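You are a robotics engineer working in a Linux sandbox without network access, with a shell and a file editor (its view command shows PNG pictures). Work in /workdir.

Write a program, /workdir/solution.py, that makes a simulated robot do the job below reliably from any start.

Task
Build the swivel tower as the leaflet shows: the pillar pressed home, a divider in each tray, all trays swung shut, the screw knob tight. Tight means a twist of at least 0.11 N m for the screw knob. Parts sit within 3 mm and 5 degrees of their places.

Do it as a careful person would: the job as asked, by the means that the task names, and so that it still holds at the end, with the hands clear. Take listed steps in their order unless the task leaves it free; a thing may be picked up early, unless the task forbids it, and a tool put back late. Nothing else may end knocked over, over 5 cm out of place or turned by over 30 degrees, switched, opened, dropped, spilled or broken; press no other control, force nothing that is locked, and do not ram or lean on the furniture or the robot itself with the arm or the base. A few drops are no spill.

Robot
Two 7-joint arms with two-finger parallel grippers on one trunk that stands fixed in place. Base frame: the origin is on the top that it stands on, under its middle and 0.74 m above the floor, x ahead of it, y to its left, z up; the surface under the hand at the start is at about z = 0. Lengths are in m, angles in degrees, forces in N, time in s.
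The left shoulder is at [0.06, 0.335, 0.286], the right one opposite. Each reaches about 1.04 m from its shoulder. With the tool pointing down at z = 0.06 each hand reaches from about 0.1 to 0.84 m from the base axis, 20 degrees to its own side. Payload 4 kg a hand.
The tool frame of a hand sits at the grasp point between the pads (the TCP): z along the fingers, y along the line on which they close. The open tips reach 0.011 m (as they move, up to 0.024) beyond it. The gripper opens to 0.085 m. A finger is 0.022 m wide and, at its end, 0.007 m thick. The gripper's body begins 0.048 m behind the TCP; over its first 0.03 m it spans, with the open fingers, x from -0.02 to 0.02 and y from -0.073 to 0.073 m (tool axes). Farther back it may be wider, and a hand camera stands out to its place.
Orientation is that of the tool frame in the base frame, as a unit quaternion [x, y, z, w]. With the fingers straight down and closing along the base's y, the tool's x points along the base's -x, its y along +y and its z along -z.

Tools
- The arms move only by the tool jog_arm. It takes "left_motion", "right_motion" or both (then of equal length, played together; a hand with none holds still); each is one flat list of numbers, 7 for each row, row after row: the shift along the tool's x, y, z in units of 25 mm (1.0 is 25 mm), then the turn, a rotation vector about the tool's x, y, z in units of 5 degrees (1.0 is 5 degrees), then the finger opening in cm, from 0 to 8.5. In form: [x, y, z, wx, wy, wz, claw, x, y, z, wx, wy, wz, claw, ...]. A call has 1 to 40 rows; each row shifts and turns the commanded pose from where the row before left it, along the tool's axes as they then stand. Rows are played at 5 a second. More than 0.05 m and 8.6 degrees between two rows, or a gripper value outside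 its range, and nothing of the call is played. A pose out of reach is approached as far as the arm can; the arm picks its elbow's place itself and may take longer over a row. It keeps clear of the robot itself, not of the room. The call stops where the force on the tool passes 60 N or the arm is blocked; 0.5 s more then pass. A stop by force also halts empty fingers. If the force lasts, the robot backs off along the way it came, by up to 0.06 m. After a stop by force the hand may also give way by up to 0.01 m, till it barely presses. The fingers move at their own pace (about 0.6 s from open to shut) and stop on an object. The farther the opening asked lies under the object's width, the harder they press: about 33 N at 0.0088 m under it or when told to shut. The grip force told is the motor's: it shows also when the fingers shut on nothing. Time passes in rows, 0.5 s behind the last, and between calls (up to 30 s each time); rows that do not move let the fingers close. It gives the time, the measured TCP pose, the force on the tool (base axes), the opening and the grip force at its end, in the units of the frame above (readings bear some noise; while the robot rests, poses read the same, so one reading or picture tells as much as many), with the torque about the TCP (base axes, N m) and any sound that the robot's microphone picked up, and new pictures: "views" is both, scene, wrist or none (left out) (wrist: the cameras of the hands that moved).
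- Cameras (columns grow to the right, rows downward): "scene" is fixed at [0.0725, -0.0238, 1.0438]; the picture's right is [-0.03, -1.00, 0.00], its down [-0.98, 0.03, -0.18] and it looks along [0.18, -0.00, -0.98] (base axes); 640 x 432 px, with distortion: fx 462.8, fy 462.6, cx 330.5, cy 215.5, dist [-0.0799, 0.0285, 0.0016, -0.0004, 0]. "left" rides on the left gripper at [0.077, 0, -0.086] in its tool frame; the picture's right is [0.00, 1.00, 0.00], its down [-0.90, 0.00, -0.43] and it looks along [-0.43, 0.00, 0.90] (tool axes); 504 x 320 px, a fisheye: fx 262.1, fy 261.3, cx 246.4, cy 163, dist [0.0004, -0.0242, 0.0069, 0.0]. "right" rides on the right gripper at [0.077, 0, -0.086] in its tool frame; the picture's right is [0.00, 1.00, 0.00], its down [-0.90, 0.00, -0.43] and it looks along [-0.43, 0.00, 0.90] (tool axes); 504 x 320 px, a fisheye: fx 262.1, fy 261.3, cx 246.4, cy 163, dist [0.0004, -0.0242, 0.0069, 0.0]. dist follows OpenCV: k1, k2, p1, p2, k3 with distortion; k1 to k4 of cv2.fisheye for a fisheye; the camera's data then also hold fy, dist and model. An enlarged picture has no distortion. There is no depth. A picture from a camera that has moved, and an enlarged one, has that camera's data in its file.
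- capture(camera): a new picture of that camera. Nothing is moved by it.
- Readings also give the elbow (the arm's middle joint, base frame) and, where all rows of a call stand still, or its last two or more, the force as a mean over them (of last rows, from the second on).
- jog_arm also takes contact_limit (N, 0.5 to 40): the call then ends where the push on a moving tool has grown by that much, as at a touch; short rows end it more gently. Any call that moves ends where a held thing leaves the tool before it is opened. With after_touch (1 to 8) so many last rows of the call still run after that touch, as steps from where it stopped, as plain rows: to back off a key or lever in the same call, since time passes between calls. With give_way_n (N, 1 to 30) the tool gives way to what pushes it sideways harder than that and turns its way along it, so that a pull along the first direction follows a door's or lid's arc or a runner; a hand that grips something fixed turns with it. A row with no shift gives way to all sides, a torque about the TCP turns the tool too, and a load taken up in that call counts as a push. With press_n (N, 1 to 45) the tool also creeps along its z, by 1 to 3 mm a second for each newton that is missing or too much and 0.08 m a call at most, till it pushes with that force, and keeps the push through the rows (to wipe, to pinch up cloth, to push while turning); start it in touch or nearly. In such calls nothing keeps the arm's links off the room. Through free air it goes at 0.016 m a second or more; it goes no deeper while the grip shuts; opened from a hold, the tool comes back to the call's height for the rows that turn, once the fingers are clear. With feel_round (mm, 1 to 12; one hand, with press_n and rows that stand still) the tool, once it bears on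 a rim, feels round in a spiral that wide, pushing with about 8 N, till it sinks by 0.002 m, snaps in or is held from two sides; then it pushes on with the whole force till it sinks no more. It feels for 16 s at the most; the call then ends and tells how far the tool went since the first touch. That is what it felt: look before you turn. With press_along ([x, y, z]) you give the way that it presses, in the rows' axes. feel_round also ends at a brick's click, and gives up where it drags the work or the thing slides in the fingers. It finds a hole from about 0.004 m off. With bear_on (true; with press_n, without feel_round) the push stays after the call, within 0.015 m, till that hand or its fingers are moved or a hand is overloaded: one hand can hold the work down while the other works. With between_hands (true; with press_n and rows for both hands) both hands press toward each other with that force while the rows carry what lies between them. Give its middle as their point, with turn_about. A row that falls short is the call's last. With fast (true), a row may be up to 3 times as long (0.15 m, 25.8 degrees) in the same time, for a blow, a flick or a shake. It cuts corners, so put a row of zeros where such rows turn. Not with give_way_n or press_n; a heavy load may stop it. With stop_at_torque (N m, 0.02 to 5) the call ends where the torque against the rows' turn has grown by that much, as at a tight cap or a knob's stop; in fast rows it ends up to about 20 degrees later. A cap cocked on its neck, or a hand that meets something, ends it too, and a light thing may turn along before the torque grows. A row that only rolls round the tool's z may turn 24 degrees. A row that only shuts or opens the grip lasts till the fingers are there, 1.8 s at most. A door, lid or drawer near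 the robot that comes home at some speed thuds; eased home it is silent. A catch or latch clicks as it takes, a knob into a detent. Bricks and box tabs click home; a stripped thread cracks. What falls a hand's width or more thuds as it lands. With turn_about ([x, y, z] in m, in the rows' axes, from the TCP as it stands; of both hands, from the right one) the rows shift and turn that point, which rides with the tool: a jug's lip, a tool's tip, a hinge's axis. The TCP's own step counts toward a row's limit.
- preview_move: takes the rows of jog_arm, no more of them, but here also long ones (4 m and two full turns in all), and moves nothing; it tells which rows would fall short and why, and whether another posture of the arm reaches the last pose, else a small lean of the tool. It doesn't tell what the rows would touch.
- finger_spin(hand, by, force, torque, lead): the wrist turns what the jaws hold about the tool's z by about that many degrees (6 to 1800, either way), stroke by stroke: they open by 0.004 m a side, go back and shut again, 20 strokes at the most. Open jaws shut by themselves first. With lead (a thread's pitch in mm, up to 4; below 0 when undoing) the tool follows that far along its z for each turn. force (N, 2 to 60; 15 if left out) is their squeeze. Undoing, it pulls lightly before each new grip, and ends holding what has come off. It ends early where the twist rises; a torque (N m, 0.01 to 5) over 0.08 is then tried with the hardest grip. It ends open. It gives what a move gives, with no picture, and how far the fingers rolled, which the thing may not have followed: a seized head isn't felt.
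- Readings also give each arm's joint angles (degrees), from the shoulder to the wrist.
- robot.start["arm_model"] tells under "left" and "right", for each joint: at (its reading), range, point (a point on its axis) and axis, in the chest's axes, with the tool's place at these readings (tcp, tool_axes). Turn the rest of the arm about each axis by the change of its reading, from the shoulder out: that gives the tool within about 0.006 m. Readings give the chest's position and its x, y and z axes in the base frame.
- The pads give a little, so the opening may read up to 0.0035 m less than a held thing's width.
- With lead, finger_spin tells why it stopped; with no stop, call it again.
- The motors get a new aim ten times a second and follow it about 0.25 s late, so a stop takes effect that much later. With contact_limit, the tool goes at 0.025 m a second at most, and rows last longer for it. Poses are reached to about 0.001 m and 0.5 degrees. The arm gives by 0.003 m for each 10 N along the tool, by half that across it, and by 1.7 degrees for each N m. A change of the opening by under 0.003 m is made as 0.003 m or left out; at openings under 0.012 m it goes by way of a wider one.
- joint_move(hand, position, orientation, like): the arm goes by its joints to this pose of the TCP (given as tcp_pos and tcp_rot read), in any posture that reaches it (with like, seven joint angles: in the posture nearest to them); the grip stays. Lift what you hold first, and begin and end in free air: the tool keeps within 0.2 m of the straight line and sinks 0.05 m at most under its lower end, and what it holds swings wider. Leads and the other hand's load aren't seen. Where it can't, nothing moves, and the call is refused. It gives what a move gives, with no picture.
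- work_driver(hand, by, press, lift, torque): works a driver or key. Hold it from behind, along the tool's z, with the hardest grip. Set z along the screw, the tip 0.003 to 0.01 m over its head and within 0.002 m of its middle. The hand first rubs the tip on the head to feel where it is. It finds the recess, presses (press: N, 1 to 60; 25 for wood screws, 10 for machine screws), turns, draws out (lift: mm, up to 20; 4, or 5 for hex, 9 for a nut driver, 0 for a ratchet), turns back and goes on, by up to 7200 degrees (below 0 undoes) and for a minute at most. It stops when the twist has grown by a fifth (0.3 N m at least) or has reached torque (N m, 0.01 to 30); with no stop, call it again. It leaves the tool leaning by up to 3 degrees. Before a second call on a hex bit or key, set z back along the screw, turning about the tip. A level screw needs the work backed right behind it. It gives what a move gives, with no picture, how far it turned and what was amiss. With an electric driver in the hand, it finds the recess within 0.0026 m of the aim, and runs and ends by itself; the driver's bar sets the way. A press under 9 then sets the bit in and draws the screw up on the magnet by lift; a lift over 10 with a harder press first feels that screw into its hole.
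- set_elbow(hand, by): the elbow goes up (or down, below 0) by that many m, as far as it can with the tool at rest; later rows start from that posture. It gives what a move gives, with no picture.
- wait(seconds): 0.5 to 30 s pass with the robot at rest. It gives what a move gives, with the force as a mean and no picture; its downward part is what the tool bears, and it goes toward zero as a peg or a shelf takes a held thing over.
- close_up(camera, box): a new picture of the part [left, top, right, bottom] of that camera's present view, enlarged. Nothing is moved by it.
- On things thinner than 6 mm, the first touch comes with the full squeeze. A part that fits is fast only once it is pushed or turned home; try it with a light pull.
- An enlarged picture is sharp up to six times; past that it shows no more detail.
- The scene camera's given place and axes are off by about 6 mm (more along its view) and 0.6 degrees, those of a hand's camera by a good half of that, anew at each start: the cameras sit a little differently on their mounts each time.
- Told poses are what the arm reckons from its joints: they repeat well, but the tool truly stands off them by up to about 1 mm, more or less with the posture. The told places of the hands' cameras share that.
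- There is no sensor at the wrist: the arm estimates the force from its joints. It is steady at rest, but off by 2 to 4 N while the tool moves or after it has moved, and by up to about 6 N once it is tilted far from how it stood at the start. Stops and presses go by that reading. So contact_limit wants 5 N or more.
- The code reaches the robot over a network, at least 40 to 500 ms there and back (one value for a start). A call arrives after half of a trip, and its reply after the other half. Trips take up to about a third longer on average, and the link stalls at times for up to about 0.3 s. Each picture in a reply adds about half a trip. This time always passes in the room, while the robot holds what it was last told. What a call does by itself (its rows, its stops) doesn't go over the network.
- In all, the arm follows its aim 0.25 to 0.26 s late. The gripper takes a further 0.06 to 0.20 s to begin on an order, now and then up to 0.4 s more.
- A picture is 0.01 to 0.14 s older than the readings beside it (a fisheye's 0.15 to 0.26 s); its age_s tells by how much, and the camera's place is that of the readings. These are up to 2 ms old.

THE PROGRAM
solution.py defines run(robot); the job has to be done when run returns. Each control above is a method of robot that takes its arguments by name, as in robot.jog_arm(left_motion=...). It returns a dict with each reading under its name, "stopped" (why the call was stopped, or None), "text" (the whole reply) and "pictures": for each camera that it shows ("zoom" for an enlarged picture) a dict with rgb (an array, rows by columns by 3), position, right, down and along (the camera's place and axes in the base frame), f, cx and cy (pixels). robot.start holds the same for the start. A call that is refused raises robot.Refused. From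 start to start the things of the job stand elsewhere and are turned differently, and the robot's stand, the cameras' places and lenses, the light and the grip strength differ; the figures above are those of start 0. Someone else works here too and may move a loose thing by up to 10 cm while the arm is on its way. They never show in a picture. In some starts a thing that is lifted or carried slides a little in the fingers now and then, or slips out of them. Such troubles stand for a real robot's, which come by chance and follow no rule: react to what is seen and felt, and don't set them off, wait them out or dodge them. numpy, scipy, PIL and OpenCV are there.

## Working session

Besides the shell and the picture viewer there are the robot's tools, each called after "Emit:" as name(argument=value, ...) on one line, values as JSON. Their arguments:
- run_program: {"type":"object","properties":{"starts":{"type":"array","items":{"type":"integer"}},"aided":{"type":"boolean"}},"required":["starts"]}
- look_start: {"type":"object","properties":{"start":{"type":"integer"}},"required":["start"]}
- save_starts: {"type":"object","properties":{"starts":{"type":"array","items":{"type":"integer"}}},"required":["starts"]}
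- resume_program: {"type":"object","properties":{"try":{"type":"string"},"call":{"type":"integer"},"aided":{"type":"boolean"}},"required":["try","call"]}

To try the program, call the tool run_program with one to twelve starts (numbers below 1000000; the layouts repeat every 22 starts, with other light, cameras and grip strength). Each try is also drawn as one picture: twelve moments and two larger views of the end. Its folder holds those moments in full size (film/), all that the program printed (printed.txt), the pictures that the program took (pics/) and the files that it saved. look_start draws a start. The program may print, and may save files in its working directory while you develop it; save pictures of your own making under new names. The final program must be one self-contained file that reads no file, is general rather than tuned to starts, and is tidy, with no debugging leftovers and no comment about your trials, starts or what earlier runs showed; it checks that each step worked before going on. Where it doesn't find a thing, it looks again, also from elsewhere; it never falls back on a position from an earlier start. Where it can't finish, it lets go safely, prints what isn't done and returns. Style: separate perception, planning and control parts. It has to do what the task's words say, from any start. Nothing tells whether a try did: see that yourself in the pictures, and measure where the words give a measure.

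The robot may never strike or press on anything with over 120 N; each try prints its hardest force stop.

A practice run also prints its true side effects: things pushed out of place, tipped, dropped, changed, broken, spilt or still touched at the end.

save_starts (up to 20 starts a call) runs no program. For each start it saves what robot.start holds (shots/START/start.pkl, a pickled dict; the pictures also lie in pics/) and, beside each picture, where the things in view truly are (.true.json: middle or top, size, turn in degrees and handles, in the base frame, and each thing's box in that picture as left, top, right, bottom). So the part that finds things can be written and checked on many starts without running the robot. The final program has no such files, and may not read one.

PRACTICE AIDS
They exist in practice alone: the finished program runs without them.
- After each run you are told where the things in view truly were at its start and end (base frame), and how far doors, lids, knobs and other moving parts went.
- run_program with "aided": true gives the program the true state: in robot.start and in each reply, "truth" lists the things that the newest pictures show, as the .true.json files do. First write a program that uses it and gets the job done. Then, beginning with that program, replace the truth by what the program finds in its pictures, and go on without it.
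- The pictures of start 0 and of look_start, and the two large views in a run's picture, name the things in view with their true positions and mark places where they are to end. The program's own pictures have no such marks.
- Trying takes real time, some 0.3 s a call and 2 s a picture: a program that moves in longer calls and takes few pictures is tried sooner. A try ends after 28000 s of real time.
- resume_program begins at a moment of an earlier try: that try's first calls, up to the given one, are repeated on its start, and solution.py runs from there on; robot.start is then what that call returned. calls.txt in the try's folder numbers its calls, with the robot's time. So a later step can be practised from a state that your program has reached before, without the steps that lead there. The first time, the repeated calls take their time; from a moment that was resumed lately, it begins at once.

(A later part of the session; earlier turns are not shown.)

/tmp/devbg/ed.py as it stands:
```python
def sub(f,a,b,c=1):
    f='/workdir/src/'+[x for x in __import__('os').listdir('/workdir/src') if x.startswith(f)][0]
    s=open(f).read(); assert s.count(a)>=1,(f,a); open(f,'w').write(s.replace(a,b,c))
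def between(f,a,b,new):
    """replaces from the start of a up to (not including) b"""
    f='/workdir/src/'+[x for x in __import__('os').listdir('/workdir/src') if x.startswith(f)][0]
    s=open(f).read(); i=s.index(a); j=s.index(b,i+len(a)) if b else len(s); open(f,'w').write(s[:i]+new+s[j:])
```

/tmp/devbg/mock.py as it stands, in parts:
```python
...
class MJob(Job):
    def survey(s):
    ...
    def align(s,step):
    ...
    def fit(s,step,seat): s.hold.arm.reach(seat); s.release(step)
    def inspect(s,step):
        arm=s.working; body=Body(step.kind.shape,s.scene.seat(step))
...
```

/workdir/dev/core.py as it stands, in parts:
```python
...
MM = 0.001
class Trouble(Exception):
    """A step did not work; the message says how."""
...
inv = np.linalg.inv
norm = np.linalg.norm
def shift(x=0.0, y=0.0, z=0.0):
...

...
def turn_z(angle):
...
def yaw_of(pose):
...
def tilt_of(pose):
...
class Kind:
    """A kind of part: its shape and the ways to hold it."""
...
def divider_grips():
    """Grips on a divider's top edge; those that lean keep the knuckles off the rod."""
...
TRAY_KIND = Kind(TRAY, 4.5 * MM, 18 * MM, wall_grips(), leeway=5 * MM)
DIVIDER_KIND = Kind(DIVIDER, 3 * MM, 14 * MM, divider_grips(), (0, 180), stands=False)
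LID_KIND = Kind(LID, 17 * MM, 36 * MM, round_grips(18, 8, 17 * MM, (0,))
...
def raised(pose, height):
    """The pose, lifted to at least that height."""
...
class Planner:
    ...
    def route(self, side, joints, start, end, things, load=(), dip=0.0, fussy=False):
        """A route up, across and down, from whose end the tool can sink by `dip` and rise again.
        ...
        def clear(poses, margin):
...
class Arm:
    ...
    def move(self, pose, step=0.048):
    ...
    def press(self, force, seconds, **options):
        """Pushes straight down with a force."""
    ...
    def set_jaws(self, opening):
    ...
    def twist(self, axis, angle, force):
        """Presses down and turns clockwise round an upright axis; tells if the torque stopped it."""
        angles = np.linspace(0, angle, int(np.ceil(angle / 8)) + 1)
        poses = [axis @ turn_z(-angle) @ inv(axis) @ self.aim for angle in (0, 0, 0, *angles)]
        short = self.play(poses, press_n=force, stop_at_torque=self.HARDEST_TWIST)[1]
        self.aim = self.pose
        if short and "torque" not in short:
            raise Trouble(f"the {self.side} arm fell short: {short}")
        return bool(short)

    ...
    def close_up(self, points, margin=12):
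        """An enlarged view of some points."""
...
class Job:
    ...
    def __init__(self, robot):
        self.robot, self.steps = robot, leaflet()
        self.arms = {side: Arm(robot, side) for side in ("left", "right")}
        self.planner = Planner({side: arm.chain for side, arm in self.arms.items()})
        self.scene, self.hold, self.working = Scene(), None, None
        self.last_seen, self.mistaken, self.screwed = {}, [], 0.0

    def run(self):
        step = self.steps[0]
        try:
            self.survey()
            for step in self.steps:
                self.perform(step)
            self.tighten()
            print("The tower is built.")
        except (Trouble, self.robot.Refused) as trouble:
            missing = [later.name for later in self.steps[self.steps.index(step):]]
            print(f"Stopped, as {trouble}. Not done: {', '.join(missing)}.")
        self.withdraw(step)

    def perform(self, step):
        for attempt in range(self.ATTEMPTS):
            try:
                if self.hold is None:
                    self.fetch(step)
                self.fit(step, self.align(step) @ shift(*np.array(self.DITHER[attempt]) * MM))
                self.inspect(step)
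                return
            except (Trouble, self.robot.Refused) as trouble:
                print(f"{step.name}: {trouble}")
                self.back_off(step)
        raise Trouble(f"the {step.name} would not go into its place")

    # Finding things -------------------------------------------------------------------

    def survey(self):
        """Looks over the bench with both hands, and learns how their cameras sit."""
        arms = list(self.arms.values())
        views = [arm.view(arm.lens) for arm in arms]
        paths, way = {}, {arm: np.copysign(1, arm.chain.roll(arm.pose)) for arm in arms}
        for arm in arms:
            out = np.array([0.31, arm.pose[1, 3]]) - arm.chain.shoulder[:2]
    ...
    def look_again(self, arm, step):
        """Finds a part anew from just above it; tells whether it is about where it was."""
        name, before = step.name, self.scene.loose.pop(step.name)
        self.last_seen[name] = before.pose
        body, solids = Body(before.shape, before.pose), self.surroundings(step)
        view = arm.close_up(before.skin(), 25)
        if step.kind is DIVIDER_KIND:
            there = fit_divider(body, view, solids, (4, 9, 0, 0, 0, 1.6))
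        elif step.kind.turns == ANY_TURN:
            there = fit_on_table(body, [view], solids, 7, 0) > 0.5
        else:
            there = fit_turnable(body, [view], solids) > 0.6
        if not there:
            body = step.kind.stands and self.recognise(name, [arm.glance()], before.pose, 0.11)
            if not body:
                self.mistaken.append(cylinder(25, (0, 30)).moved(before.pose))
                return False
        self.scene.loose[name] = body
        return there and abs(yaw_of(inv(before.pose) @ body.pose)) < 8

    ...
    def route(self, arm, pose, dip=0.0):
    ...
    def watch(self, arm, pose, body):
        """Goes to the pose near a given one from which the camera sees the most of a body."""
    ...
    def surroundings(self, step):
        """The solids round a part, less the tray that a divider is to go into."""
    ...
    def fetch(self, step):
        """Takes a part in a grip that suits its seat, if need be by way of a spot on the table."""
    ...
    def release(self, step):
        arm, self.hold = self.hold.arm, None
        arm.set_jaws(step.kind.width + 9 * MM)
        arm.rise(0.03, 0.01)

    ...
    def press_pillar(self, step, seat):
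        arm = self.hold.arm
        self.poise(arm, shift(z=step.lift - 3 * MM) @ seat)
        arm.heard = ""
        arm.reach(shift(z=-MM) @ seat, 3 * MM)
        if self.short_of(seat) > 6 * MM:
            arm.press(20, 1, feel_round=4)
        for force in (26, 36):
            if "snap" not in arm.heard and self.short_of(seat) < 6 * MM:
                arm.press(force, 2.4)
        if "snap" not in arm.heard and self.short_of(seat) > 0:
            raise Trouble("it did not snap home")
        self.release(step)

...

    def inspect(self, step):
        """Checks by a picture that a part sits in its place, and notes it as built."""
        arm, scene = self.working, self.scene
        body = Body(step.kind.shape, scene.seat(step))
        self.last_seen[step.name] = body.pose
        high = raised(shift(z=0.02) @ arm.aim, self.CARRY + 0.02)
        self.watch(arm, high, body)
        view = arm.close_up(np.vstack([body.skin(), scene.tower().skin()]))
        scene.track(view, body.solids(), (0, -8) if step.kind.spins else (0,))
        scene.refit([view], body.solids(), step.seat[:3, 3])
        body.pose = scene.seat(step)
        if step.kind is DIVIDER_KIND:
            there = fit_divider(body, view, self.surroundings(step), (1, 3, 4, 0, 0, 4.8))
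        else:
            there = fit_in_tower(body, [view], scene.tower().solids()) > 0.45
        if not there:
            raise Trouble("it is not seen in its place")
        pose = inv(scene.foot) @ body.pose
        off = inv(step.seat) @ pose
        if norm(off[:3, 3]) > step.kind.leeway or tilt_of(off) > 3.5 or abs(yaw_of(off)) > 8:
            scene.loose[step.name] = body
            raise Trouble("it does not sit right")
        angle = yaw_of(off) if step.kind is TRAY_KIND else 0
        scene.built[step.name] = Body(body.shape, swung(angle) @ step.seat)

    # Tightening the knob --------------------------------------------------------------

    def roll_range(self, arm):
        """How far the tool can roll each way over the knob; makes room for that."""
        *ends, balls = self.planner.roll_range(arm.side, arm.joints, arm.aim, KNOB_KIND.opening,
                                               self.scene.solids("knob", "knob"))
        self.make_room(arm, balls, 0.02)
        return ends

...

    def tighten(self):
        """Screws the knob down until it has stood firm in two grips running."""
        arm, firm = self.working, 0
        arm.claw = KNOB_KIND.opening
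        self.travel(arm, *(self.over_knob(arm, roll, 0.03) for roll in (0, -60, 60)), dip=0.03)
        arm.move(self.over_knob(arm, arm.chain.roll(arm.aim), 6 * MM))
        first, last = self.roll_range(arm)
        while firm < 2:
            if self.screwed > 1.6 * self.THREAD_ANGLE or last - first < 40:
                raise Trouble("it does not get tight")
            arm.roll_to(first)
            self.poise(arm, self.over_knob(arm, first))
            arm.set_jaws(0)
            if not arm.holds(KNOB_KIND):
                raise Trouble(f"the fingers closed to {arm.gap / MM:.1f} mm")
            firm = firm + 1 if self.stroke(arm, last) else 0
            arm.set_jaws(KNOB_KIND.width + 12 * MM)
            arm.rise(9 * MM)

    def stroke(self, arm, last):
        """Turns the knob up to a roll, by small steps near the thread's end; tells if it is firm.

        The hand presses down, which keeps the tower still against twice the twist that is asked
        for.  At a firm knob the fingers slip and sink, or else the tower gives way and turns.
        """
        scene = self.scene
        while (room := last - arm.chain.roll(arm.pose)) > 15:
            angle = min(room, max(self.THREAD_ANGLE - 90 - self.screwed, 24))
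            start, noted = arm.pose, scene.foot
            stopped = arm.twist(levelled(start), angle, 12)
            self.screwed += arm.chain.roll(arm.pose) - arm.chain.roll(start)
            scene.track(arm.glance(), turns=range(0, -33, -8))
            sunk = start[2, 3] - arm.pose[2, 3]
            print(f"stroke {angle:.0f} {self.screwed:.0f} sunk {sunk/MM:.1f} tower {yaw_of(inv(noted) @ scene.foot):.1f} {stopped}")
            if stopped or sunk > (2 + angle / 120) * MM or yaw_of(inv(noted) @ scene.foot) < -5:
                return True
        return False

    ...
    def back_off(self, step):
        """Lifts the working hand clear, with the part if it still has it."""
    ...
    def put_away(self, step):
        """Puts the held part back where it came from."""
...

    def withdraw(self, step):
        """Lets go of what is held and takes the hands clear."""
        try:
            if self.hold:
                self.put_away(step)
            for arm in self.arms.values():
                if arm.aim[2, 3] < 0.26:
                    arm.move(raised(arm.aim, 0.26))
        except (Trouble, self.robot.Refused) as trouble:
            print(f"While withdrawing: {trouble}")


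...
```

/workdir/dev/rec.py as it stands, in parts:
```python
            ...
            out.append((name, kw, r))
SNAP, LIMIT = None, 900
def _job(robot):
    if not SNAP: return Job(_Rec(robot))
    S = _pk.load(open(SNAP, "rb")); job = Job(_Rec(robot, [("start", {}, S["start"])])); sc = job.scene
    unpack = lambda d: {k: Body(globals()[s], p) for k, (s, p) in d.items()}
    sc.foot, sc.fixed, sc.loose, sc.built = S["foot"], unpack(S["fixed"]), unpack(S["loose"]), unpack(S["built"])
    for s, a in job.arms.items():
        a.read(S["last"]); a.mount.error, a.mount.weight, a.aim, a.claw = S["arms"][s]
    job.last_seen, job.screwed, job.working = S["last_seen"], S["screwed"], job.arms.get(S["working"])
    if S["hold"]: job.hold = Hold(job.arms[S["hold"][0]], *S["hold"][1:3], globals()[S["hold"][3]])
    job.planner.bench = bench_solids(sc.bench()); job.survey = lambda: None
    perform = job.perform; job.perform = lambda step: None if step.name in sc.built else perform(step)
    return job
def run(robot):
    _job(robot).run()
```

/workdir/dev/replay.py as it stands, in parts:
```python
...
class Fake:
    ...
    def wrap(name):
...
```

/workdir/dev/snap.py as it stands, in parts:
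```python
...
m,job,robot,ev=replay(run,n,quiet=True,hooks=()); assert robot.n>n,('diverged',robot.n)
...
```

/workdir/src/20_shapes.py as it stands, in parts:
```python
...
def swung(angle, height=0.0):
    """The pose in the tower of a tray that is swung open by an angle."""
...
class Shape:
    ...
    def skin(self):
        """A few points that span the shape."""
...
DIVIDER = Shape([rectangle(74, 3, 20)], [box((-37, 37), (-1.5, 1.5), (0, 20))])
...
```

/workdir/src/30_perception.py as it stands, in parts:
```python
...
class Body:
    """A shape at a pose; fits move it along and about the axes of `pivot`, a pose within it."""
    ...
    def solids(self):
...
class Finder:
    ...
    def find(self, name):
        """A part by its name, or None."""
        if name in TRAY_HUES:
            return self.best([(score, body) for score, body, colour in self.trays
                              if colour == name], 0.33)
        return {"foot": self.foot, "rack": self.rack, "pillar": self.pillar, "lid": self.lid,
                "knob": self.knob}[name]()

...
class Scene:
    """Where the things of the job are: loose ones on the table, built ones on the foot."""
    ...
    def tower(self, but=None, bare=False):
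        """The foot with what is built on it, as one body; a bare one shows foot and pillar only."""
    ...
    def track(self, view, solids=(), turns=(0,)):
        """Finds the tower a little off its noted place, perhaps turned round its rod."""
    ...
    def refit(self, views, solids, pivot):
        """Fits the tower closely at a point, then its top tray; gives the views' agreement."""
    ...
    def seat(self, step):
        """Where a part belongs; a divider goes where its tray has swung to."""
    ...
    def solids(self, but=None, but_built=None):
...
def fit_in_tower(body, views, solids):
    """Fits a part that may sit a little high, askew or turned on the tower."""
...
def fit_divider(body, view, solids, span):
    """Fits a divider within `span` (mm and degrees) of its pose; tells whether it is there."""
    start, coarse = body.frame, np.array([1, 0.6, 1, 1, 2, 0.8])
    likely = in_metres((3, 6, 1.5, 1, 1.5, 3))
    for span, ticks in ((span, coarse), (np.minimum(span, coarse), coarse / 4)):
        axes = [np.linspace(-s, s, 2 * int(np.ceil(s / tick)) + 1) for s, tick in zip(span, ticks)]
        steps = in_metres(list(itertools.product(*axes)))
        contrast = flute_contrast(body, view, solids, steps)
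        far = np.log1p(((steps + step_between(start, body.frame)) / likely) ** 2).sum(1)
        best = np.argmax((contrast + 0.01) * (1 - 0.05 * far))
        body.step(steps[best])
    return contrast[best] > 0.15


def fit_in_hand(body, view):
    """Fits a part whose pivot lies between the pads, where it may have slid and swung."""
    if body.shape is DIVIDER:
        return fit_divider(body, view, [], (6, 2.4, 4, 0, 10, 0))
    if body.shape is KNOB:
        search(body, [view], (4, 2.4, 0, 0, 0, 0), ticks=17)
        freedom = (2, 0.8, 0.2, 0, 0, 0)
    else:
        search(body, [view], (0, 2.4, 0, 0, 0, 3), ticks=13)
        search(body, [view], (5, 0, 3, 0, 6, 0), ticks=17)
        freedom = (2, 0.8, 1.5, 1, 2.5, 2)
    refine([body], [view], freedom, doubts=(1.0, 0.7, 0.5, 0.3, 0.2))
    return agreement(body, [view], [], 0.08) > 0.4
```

```bash
cd /workdir/dev; cat > /tmp/e1.py <<'EOF'
from ed import *
# divider fit gives its contrast
sub('30','''    """Fits a divider within `span` (mm and degrees) of its pose; tells whether it is there."""''',
 '''    """Fits a divider within `span` (mm and degrees) of its pose; gives its flute's contrast."""''')
sub('30','    return contrast[best] > 0.15','    return contrast[best]')
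sub('30','return fit_divider(body, view, [], (6, 2.4, 4, 0, 10, 0))','return fit_divider(body, view, [], (6, 2.4, 4, 0, 10, 0)) > 0.06')
sub('60','there = fit_divider(body, view, solids, (4, 9, 0, 0, 0, 1.6))','there = fit_divider(body, view, solids, (4, 9, 0, 0, 0, 1.6)) > 0.25')
between('60','    def run(self):','    # Finding things','''    def run(self):
        try:
            self.survey()
            for step in self.steps:
                self.persist(step, self.add)
            self.persist(self.steps[-1], self.tighten)
            print("The tower is built.")
        except self.troubles as trouble:
            missing = [step.name for step in self.steps if step.name not in self.scene.built]
            print(f"Stopped, as {trouble}. Not done: {', '.join([*missing, 'tightening'])}.")
        self.withdraw()

    def persist(self, step, action):
        """Tries an action until it works, backing off after each failure."""
        self.step = step
        for self.attempt in range(self.ATTEMPTS):
            try:
                return action(step)
            except self.troubles as trouble:
                print(f"{step.name}: {trouble}")
                self.back_off(step)
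        raise Trouble(f"the {step.name} would not go into its place")

    def add(self, step):
        """Adds a part to the tower."""
        if self.hold is None:
            self.fetch(step)
        self.fit(step, self.align(step) @ shift(*np.array(self.DITHER[self.attempt]) * MM))
        self.inspect(step)

''')
sub('60','''        self.scene, self.hold, self.working = Scene(), None, None
''','''        self.scene, self.hold, self.working = Scene(), None, None
        self.step, self.attempt, self.troubles = self.steps[0], 0, (Trouble, robot.Refused)
''')
sub('60','''        arm, self.hold = self.hold.arm, None
        arm.set_jaws(step.kind.width + 9 * MM)''','''        arm = self.hold.arm
        self.last_seen[step.name], self.hold = arm.pose @ inv(self.hold.grip), None
        arm.set_jaws(step.kind.width + 9 * MM)''')
between('60','    def inspect(self, step):','    # Tightening the knob','''    def inspect(self, step):
        """Checks by pictures that a part sits in its place, and notes it as built."""
        arm, scene = self.working, self.scene
        left = yaw_of(inv(scene.seat(step)) @ self.last_seen[step.name])
        spin = turn_z(min(step.kind.turns, key=lambda angle: abs(wrap(angle - left))))
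        high = raised(shift(z=0.02) @ arm.aim, self.CARRY + 0.02)
        for roll in (0, 60, -60):
            body = Body(step.kind.shape, scene.seat(step) @ spin)
            if roll and not self.route(arm, high @ turn_z(roll)):
                continue
            self.watch(arm, high @ turn_z(roll), body)
            view = arm.close_up(np.vstack([body.skin(), scene.tower().skin()]))
            scene.track(view, body.solids(), (0, -8) if step.kind.spins else (0,))
            scene.refit([view], body.solids(), step.seat[:3, 3])
            body.pose = scene.seat(step) @ spin
            if step.kind is DIVIDER_KIND:
                there = fit_divider(body, view, self.surroundings(step), (2, 3, 4, 0, 0, 4.8)) > 0.25
            else:
                there = fit_in_tower(body, [view], scene.tower().solids()) > 0.45
            off = inv(scene.foot @ step.seat @ spin) @ body.pose
            if (there and norm(off[:3, 3]) < step.kind.leeway and tilt_of(off) < 3.5
                    and abs(yaw_of(off)) < 8):
                angle = yaw_of(off) if step.kind is TRAY_KIND else 0
                scene.built[step.name] = Body(body.shape, swung(angle) @ step.seat)
                return
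            if there:
                scene.loose[step.name] = body
        raise Trouble("it does not sit right" if there else "it is not seen in its place")

''')
sub('60','''                scene.built[step.name] = Body(body.shape, swung(angle) @ step.seat)
                return
''','''                scene.built[step.name] = Body(body.shape, swung(angle) @ step.seat)
                scene.loose.pop(step.name, None)
                return
''')
sub('40','DIVIDER_KIND = Kind(DIVIDER, 3 * MM, 14 * MM, divider_grips(), (0, 180), stands=False)','DIVIDER_KIND = Kind(DIVIDER, 3 * MM, 14 * MM, divider_grips(), (0, 180), stands=False,\n                    leeway=4 * MM)')
sub('60','    def tighten(self):','    def tighten(self, step):')
sub('60','''        scene = self.scene
        while (room := last - arm.chain.roll(arm.pose)) > 15:
            angle = min(room, max(self.THREAD_ANGLE - 90 - self.screwed, 24))''','''        scene = self.scene
        arm.press(12, 1.2)
        while (room := last - arm.chain.roll(arm.pose)) > 15:
            angle = min(room, max(self.THREAD_ANGLE - 60 - self.screwed, 24))''')
sub('60','sunk > (2 + angle / 120) * MM','sunk > (1.5 + angle / 120) * MM')
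sub('50','for angle in (0, 0, 0, *angles)]','for angle in (0, *angles)]')
between('60','    def withdraw(self, step):','def run(robot)','''    def withdraw(self):
        """Lets go of what is held and takes the hands clear."""
        try:
            if self.hold:
                self.put_away(self.step)
            for arm in self.arms.values():
                if arm.aim[2, 3] < 0.26:
                    arm.move(raised(arm.aim, 0.26))
        except self.troubles as trouble:
            print(f"While withdrawing: {trouble}")


''')
sub('30','''        return {"foot": self.foot,''','''        if "divider" in name:
            raise RuntimeError("no divider finder yet")
        return {"foot": self.foot,''')
EOF
PYTHONPATH=. python /tmp/e1.py; sed -i 's/    perform = job.perform; job.perform = lambda step: None if step.name in sc.built else perform(step)/    add = job.add; job.add = lambda step: None if step.name in sc.built else add(step)/; s/SNAP, LIMIT = None, 900/SNAP, LIMIT = None, 1000/' rec.py; cd ..; ./build.sh dev/rec.py; python -c "import solution"; cat dev/mock.py dev/mockall.sh dev/resume.sh dev/snap.py dev/replay.py
```

```text
from util import *
from layouts import layout,start
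import core,traceback
class Refused(Exception): pass
class Mock:
    Refused=Refused
    def __init__(s,n):
        s.start=start(n); s.t=0; s.log=[]
    def attach(s,job):
        s.job=job; s.q={h:a.joints.copy() for h,a in job.arms.items()}; s.aim={h:a.chain.forward(a.joints)[0] for h,a in job.arms.items()}
        s.off={h:inv(s.aim[h])@a.pose for h,a in job.arms.items()}; s.aim={h:a.pose.copy() for h,a in job.arms.items()}; s.gap={h:0.085 for h in s.q}; s.sw=0; s.mingap=1; s.elb=0
    def reply(s,text=''):
        r={'stopped':None,'text':text}
        for h,a in s.job.arms.items():
            r[h+'_tcp_pos']=s.aim[h][:3,3]; r[h+'_tcp_rot']=Rotation.from_matrix(s.aim[h][:3,:3]).as_quat(); r[h+'_joint angles']=np.degrees(s.q[h]); r[h+'_finger_gap']=s.gap[h]; r[h+'_elbow']=a.chain.forward(s.q[h])[2]
        return r
    def jog_arm(s,**kw):
        n=0
        for h,a in s.job.arms.items():
            if h+'_motion' not in kw: continue
            R=np.array(kw[h+'_motion']).reshape(-1,7); n=len(R); o=[x for x in s.job.arms.values() if x is not a][0]
            for r in R:
                assert norm(r[:3])*.025<=0.05 and (norm(r[3:6])*5<=8.6 or (norm(r[:5])<1e-6 and abs(r[5])*5<=24)),r
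                s.aim[h]=s.aim[h]@nudge(np.r_[r[:3]*.025,np.radians(r[3:6]*5)])
                keep=a.chain.LEAST_ROOM; a.chain.LEAST_ROOM=keep*0; f=a.chain.follow(s.q[h],[s.aim[h]]); a.chain.LEAST_ROOM=keep
                if f is None: s.log.append(f'SHORT {h} {np.degrees(s.q[h]).round().tolist()} {s.aim[h][:3,3].round(2)} '+'/'.join(f.name for f in traceback.extract_stack()[-7:-2])); return s.reply('out of reach')
                s.q[h]=f[0]; s.sw=max(s.sw,abs(np.degrees(f[0][2]))); s.mingap=min(s.mingap,ball_gap(a.chain.balls([s.aim[h]],f[1]),o.balls()))
            s.gap[h]=R[-1,6]/100 or s.job.width
        s.t+=n*0.2+0.8
        return s.reply()
    def joint_move(s,hand,position,orientation,like):
        a=s.job.arms[hand]; q=np.radians(like); s.t+=1+np.degrees(abs(q-s.q[hand]).max())/20; s.elb+=1; s.q[hand]=q
        s.aim[hand]=shift(*position); s.aim[hand][:3,:3]=Rotation.from_quat(orientation).as_matrix(); return s.reply()
class MJob(Job):
    def survey(s):
        L=layout(s.n); tp={t['name']:true_pose(t) for t in L}; sc=s.scene; P=shift(*tp['white pillar'][:2,3])
        if s.m is not None:
            tp={t['name']:true_pose(t) for t in layout(s.m)}; d=P@inv(shift(*tp['white pillar'][:2,3])); tp={k:d@v for k,v in tp.items()}
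        sc.foot=tp['tower foot']; sc.fixed['stand']=Body(STAND,P); sc.loose['pillar']=Body(PILLAR,P@shift(z=STAND_TOP))
        sc.set_rack(Body(RACK,P@shift(0.005,-0.155)),[x.name for x in s.steps if x.kind is DIVIDER_KIND]); s.planner.bench=bench_solids(sc.bench())
        for k in TRAY_HUES: sc.loose[k]=Body(TRAY,tp[k.replace(' ',' round ')])
        sc.loose['lid']=Body(LID,tp['tower lid']); sc.loose['knob']=Body(KNOB,shift(*tp['screw knob'][:3,3]))
        s.last_seen={x.name:shift() for x in s.steps}
        paths={}
        for a in s.arms.values():
            out=np.array([0.31,a.pose[1,3]])-a.chain.shoulder[:2]; out[0]=max(out[0],np.sqrt(max(.09-out[1]**2,0))); w=np.sign(a.chain.roll(a.pose))
            a.follow(glide(a.aim,a.chain.upright([*a.chain.shoulder[:2]+out,0.37],120*w))); a.follow([a.aim@turn_z(-w*k) for k in range(20,241,20)])
    def plan(s,step):
        s.width=step.kind.width; t,d=super().plan(step); s.robot.log.append(f"{step.name[0] if 'div' in step.name else step.name[:2]}{t.side[0].upper()}{t.cost:.0f}{'' if d else '>'}"); return t,d
    def look_again(s,arm,step): return True
    def sight_tower(s,step):
        high=shift(z=s.CARRY-step.seat[2,3])@s.over_seat(step); s.watch(s.hold.arm,high,s.scene.tower())
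    def align(s,step):
        s.sight_tower(step); arm=s.hold.arm; seat=s.over_seat(step); s.travel(arm,shift(z=step.lift+.003)@seat,dip=step.lift+.003); return seat
    def fit(s,step,seat): s.hold.arm.reach(seat); s.release(step)
    def inspect(s,step):
        arm=s.working; body=Body(step.kind.shape,s.scene.seat(step))
        s.watch(arm,raised(shift(z=0.02)@arm.aim,s.CARRY+0.02),body); s.scene.built[step.name]=Body(body.shape,step.seat)
if __name__=='__main__':
  for n in eval(sys.argv[1]):
    m=Mock(n%100); j=MJob(m); j.n=n%100; j.m=n//100-1 if n>=100 else None; j.ATTEMPTS=1; m.attach(j); t0=time.time()
    core.print=lambda *a: m.log.append('['+' '.join(a).replace('divider of the ','d ')[:60]+']') if 'built' not in a[0] else None
    j.run(); print(n,*m.log,f'| T{m.t:.0f} c{time.time()-t0:.0f} sw{m.sw:.0f} e{m.elb} g{m.mingap*1000:.0f}',flush=True)
cd /workdir; cat src/*.py > dev/core.py; export OMP_NUM_THREADS=1 OPENBLAS_NUM_THREADS=1; (python3 dev/mock.py "${1:-range(0,10)}" > /tmp/a.txt 2>&1 & python3 dev/mock.py "${2:-range(10,20)}" > /tmp/b.txt 2>&1; wait); cat /tmp/a.txt /tmp/b.txt | cut -c1-400
#!/bin/bash
# resume.sh run call  (needs dev/snap.py run call once)
cd /workdir; echo "SNAP = '/workdir/dev/snap_$1_$2.pkl'" > /tmp/resume.py; ./build.sh dev/rec.py /tmp/resume.py ${@:3}
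"""snap.py run call: state of the job after that call (by the run's own code) -> dev/snap.pkl; builds solution.py to go on from there."""
from replay import *; import os
run,n=sys.argv[1],int(sys.argv[2])
code=open(f'/workdir/runs/{run}/solution.py').read()
m,job,robot,ev=replay(run,n,quiet=True,hooks=()); assert robot.n>n,('diverged',robot.n)
names={getattr(m,k):k for k in ('TRAY','DIVIDER','PILLAR','LID','KNOB','FOOT','STAND','RACK')}
sc=job.scene; pack=lambda d:{k:(names[b.shape],b.pose) for k,b in d.items()}
last=next(x[2] for x in robot.log[n::-1] if isinstance(x[2],dict) and 'left_tcp_pos' in x[2])
pickle.dump(dict(start=robot.start,last=last,foot=sc.foot,fixed=pack(sc.fixed),loose=pack(sc.loose),built=pack(sc.built),
  arms={s:(a.mount.error,a.mount.weight,a.aim,a.claw) for s,a in job.arms.items()},last_seen=job.last_seen,screwed=getattr(job,'screwed',0.0),
  working=job.working and job.working.side,hold=job.hold and (job.hold.arm.side,job.hold.grip,job.hold.origin,names[job.hold.shape])),open(f'/workdir/dev/snap_{run}_{n}.pkl','wb'))
print('built',list(sc.built),'hold',bool(job.hold))
os.system(f'/workdir/dev/resume.sh {run} {n}')
"""replay(run) -> events: every fit with its views, the call number and the truth."""
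import sys, pickle, copy, importlib.util, io, contextlib
sys.path.insert(0,'/workdir/dev')
import cv2, numpy as np
class End(BaseException): pass
def load(path):
    out=[]
    with open(path,'rb') as f:
        while True:
            try: out.append(pickle.load(f))
            except EOFError: return out
def decode(r):
    if isinstance(r,dict) and r.get('pictures'):
        r=dict(r,pictures={k:dict(p,rgb=cv2.imdecode(p['rgb'],cv2.IMREAD_COLOR)) for k,p in r['pictures'].items()})
    return r
class Fake:
    class Refused(Exception): pass
    def __init__(s,log,upto=None):
        s.log,s.n,s.upto=log,0,upto or len(log)-1; s.start=decode(log[0][2]); s.truth=log[0][2].get('truth',[])
    def __getattr__(s,name):
        def call(**kw):
            s.n+=1
            if s.n>s.upto: raise End('end')
            was,_,r=s.log[s.n]
            if was!=name: raise End(f'diverged at {s.n}: {was} != {name}')
            if isinstance(r,str): raise s.Refused(r)
            s.truth=r.get('truth',s.truth); return decode(r)
        return call
def module(path):
    spec=importlib.util.spec_from_file_location('sol',path); m=importlib.util.module_from_spec(spec); sys.modules['sol']=m; spec.loader.exec_module(m); return m
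def replay(run,upto=None,code=None,hooks=('fit_on_table','fit_in_tower','fit_divider','fit_in_hand','fit_turnable'),quiet=False):
    m=module(code or f'/workdir/runs/{run}/solution.py'); robot=Fake(load(f'/workdir/runs/{run}/log.pkl'),upto); events=[]; depth=[0]
    def wrap(name):
        f=getattr(m,name)
        def g(body,views,*a,**k):
            before=body.pose.copy(); depth[0]+=1
            solids=a[0] if a else []
            try: res=f(body,views,*a,**k)
            finally: depth[0]-=1
            if depth[0]==0:
                vs=views if isinstance(views,list) else [views]
                vs=[copy.copy(v) for v in vs]
                for v in vs: v.cover=list(v.cover)
                events.append(dict(fn=name,n=robot.n,caller=sys._getframe(1).f_code.co_name,before=before,body=copy.copy(body),views=vs,solids=list(solids),res=res,truth=robot.truth,args=a))
            return res
        setattr(m,name,g)
    for h in hooks:
        if hasattr(m,h): wrap(h)
    m.print=lambda *a,**k: (quiet or print(f'[{robot.n}]',*a))
    if getattr(m,'SNAP',None): m._Rec=lambda r,p=None:r; job=m._job(robot)
    else: job=m.Job(robot)
    try: job.run()
    except End as e: quiet or print(e)
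    except KeyError as e: print("KeyError",e)
    return m,job,robot,events
```

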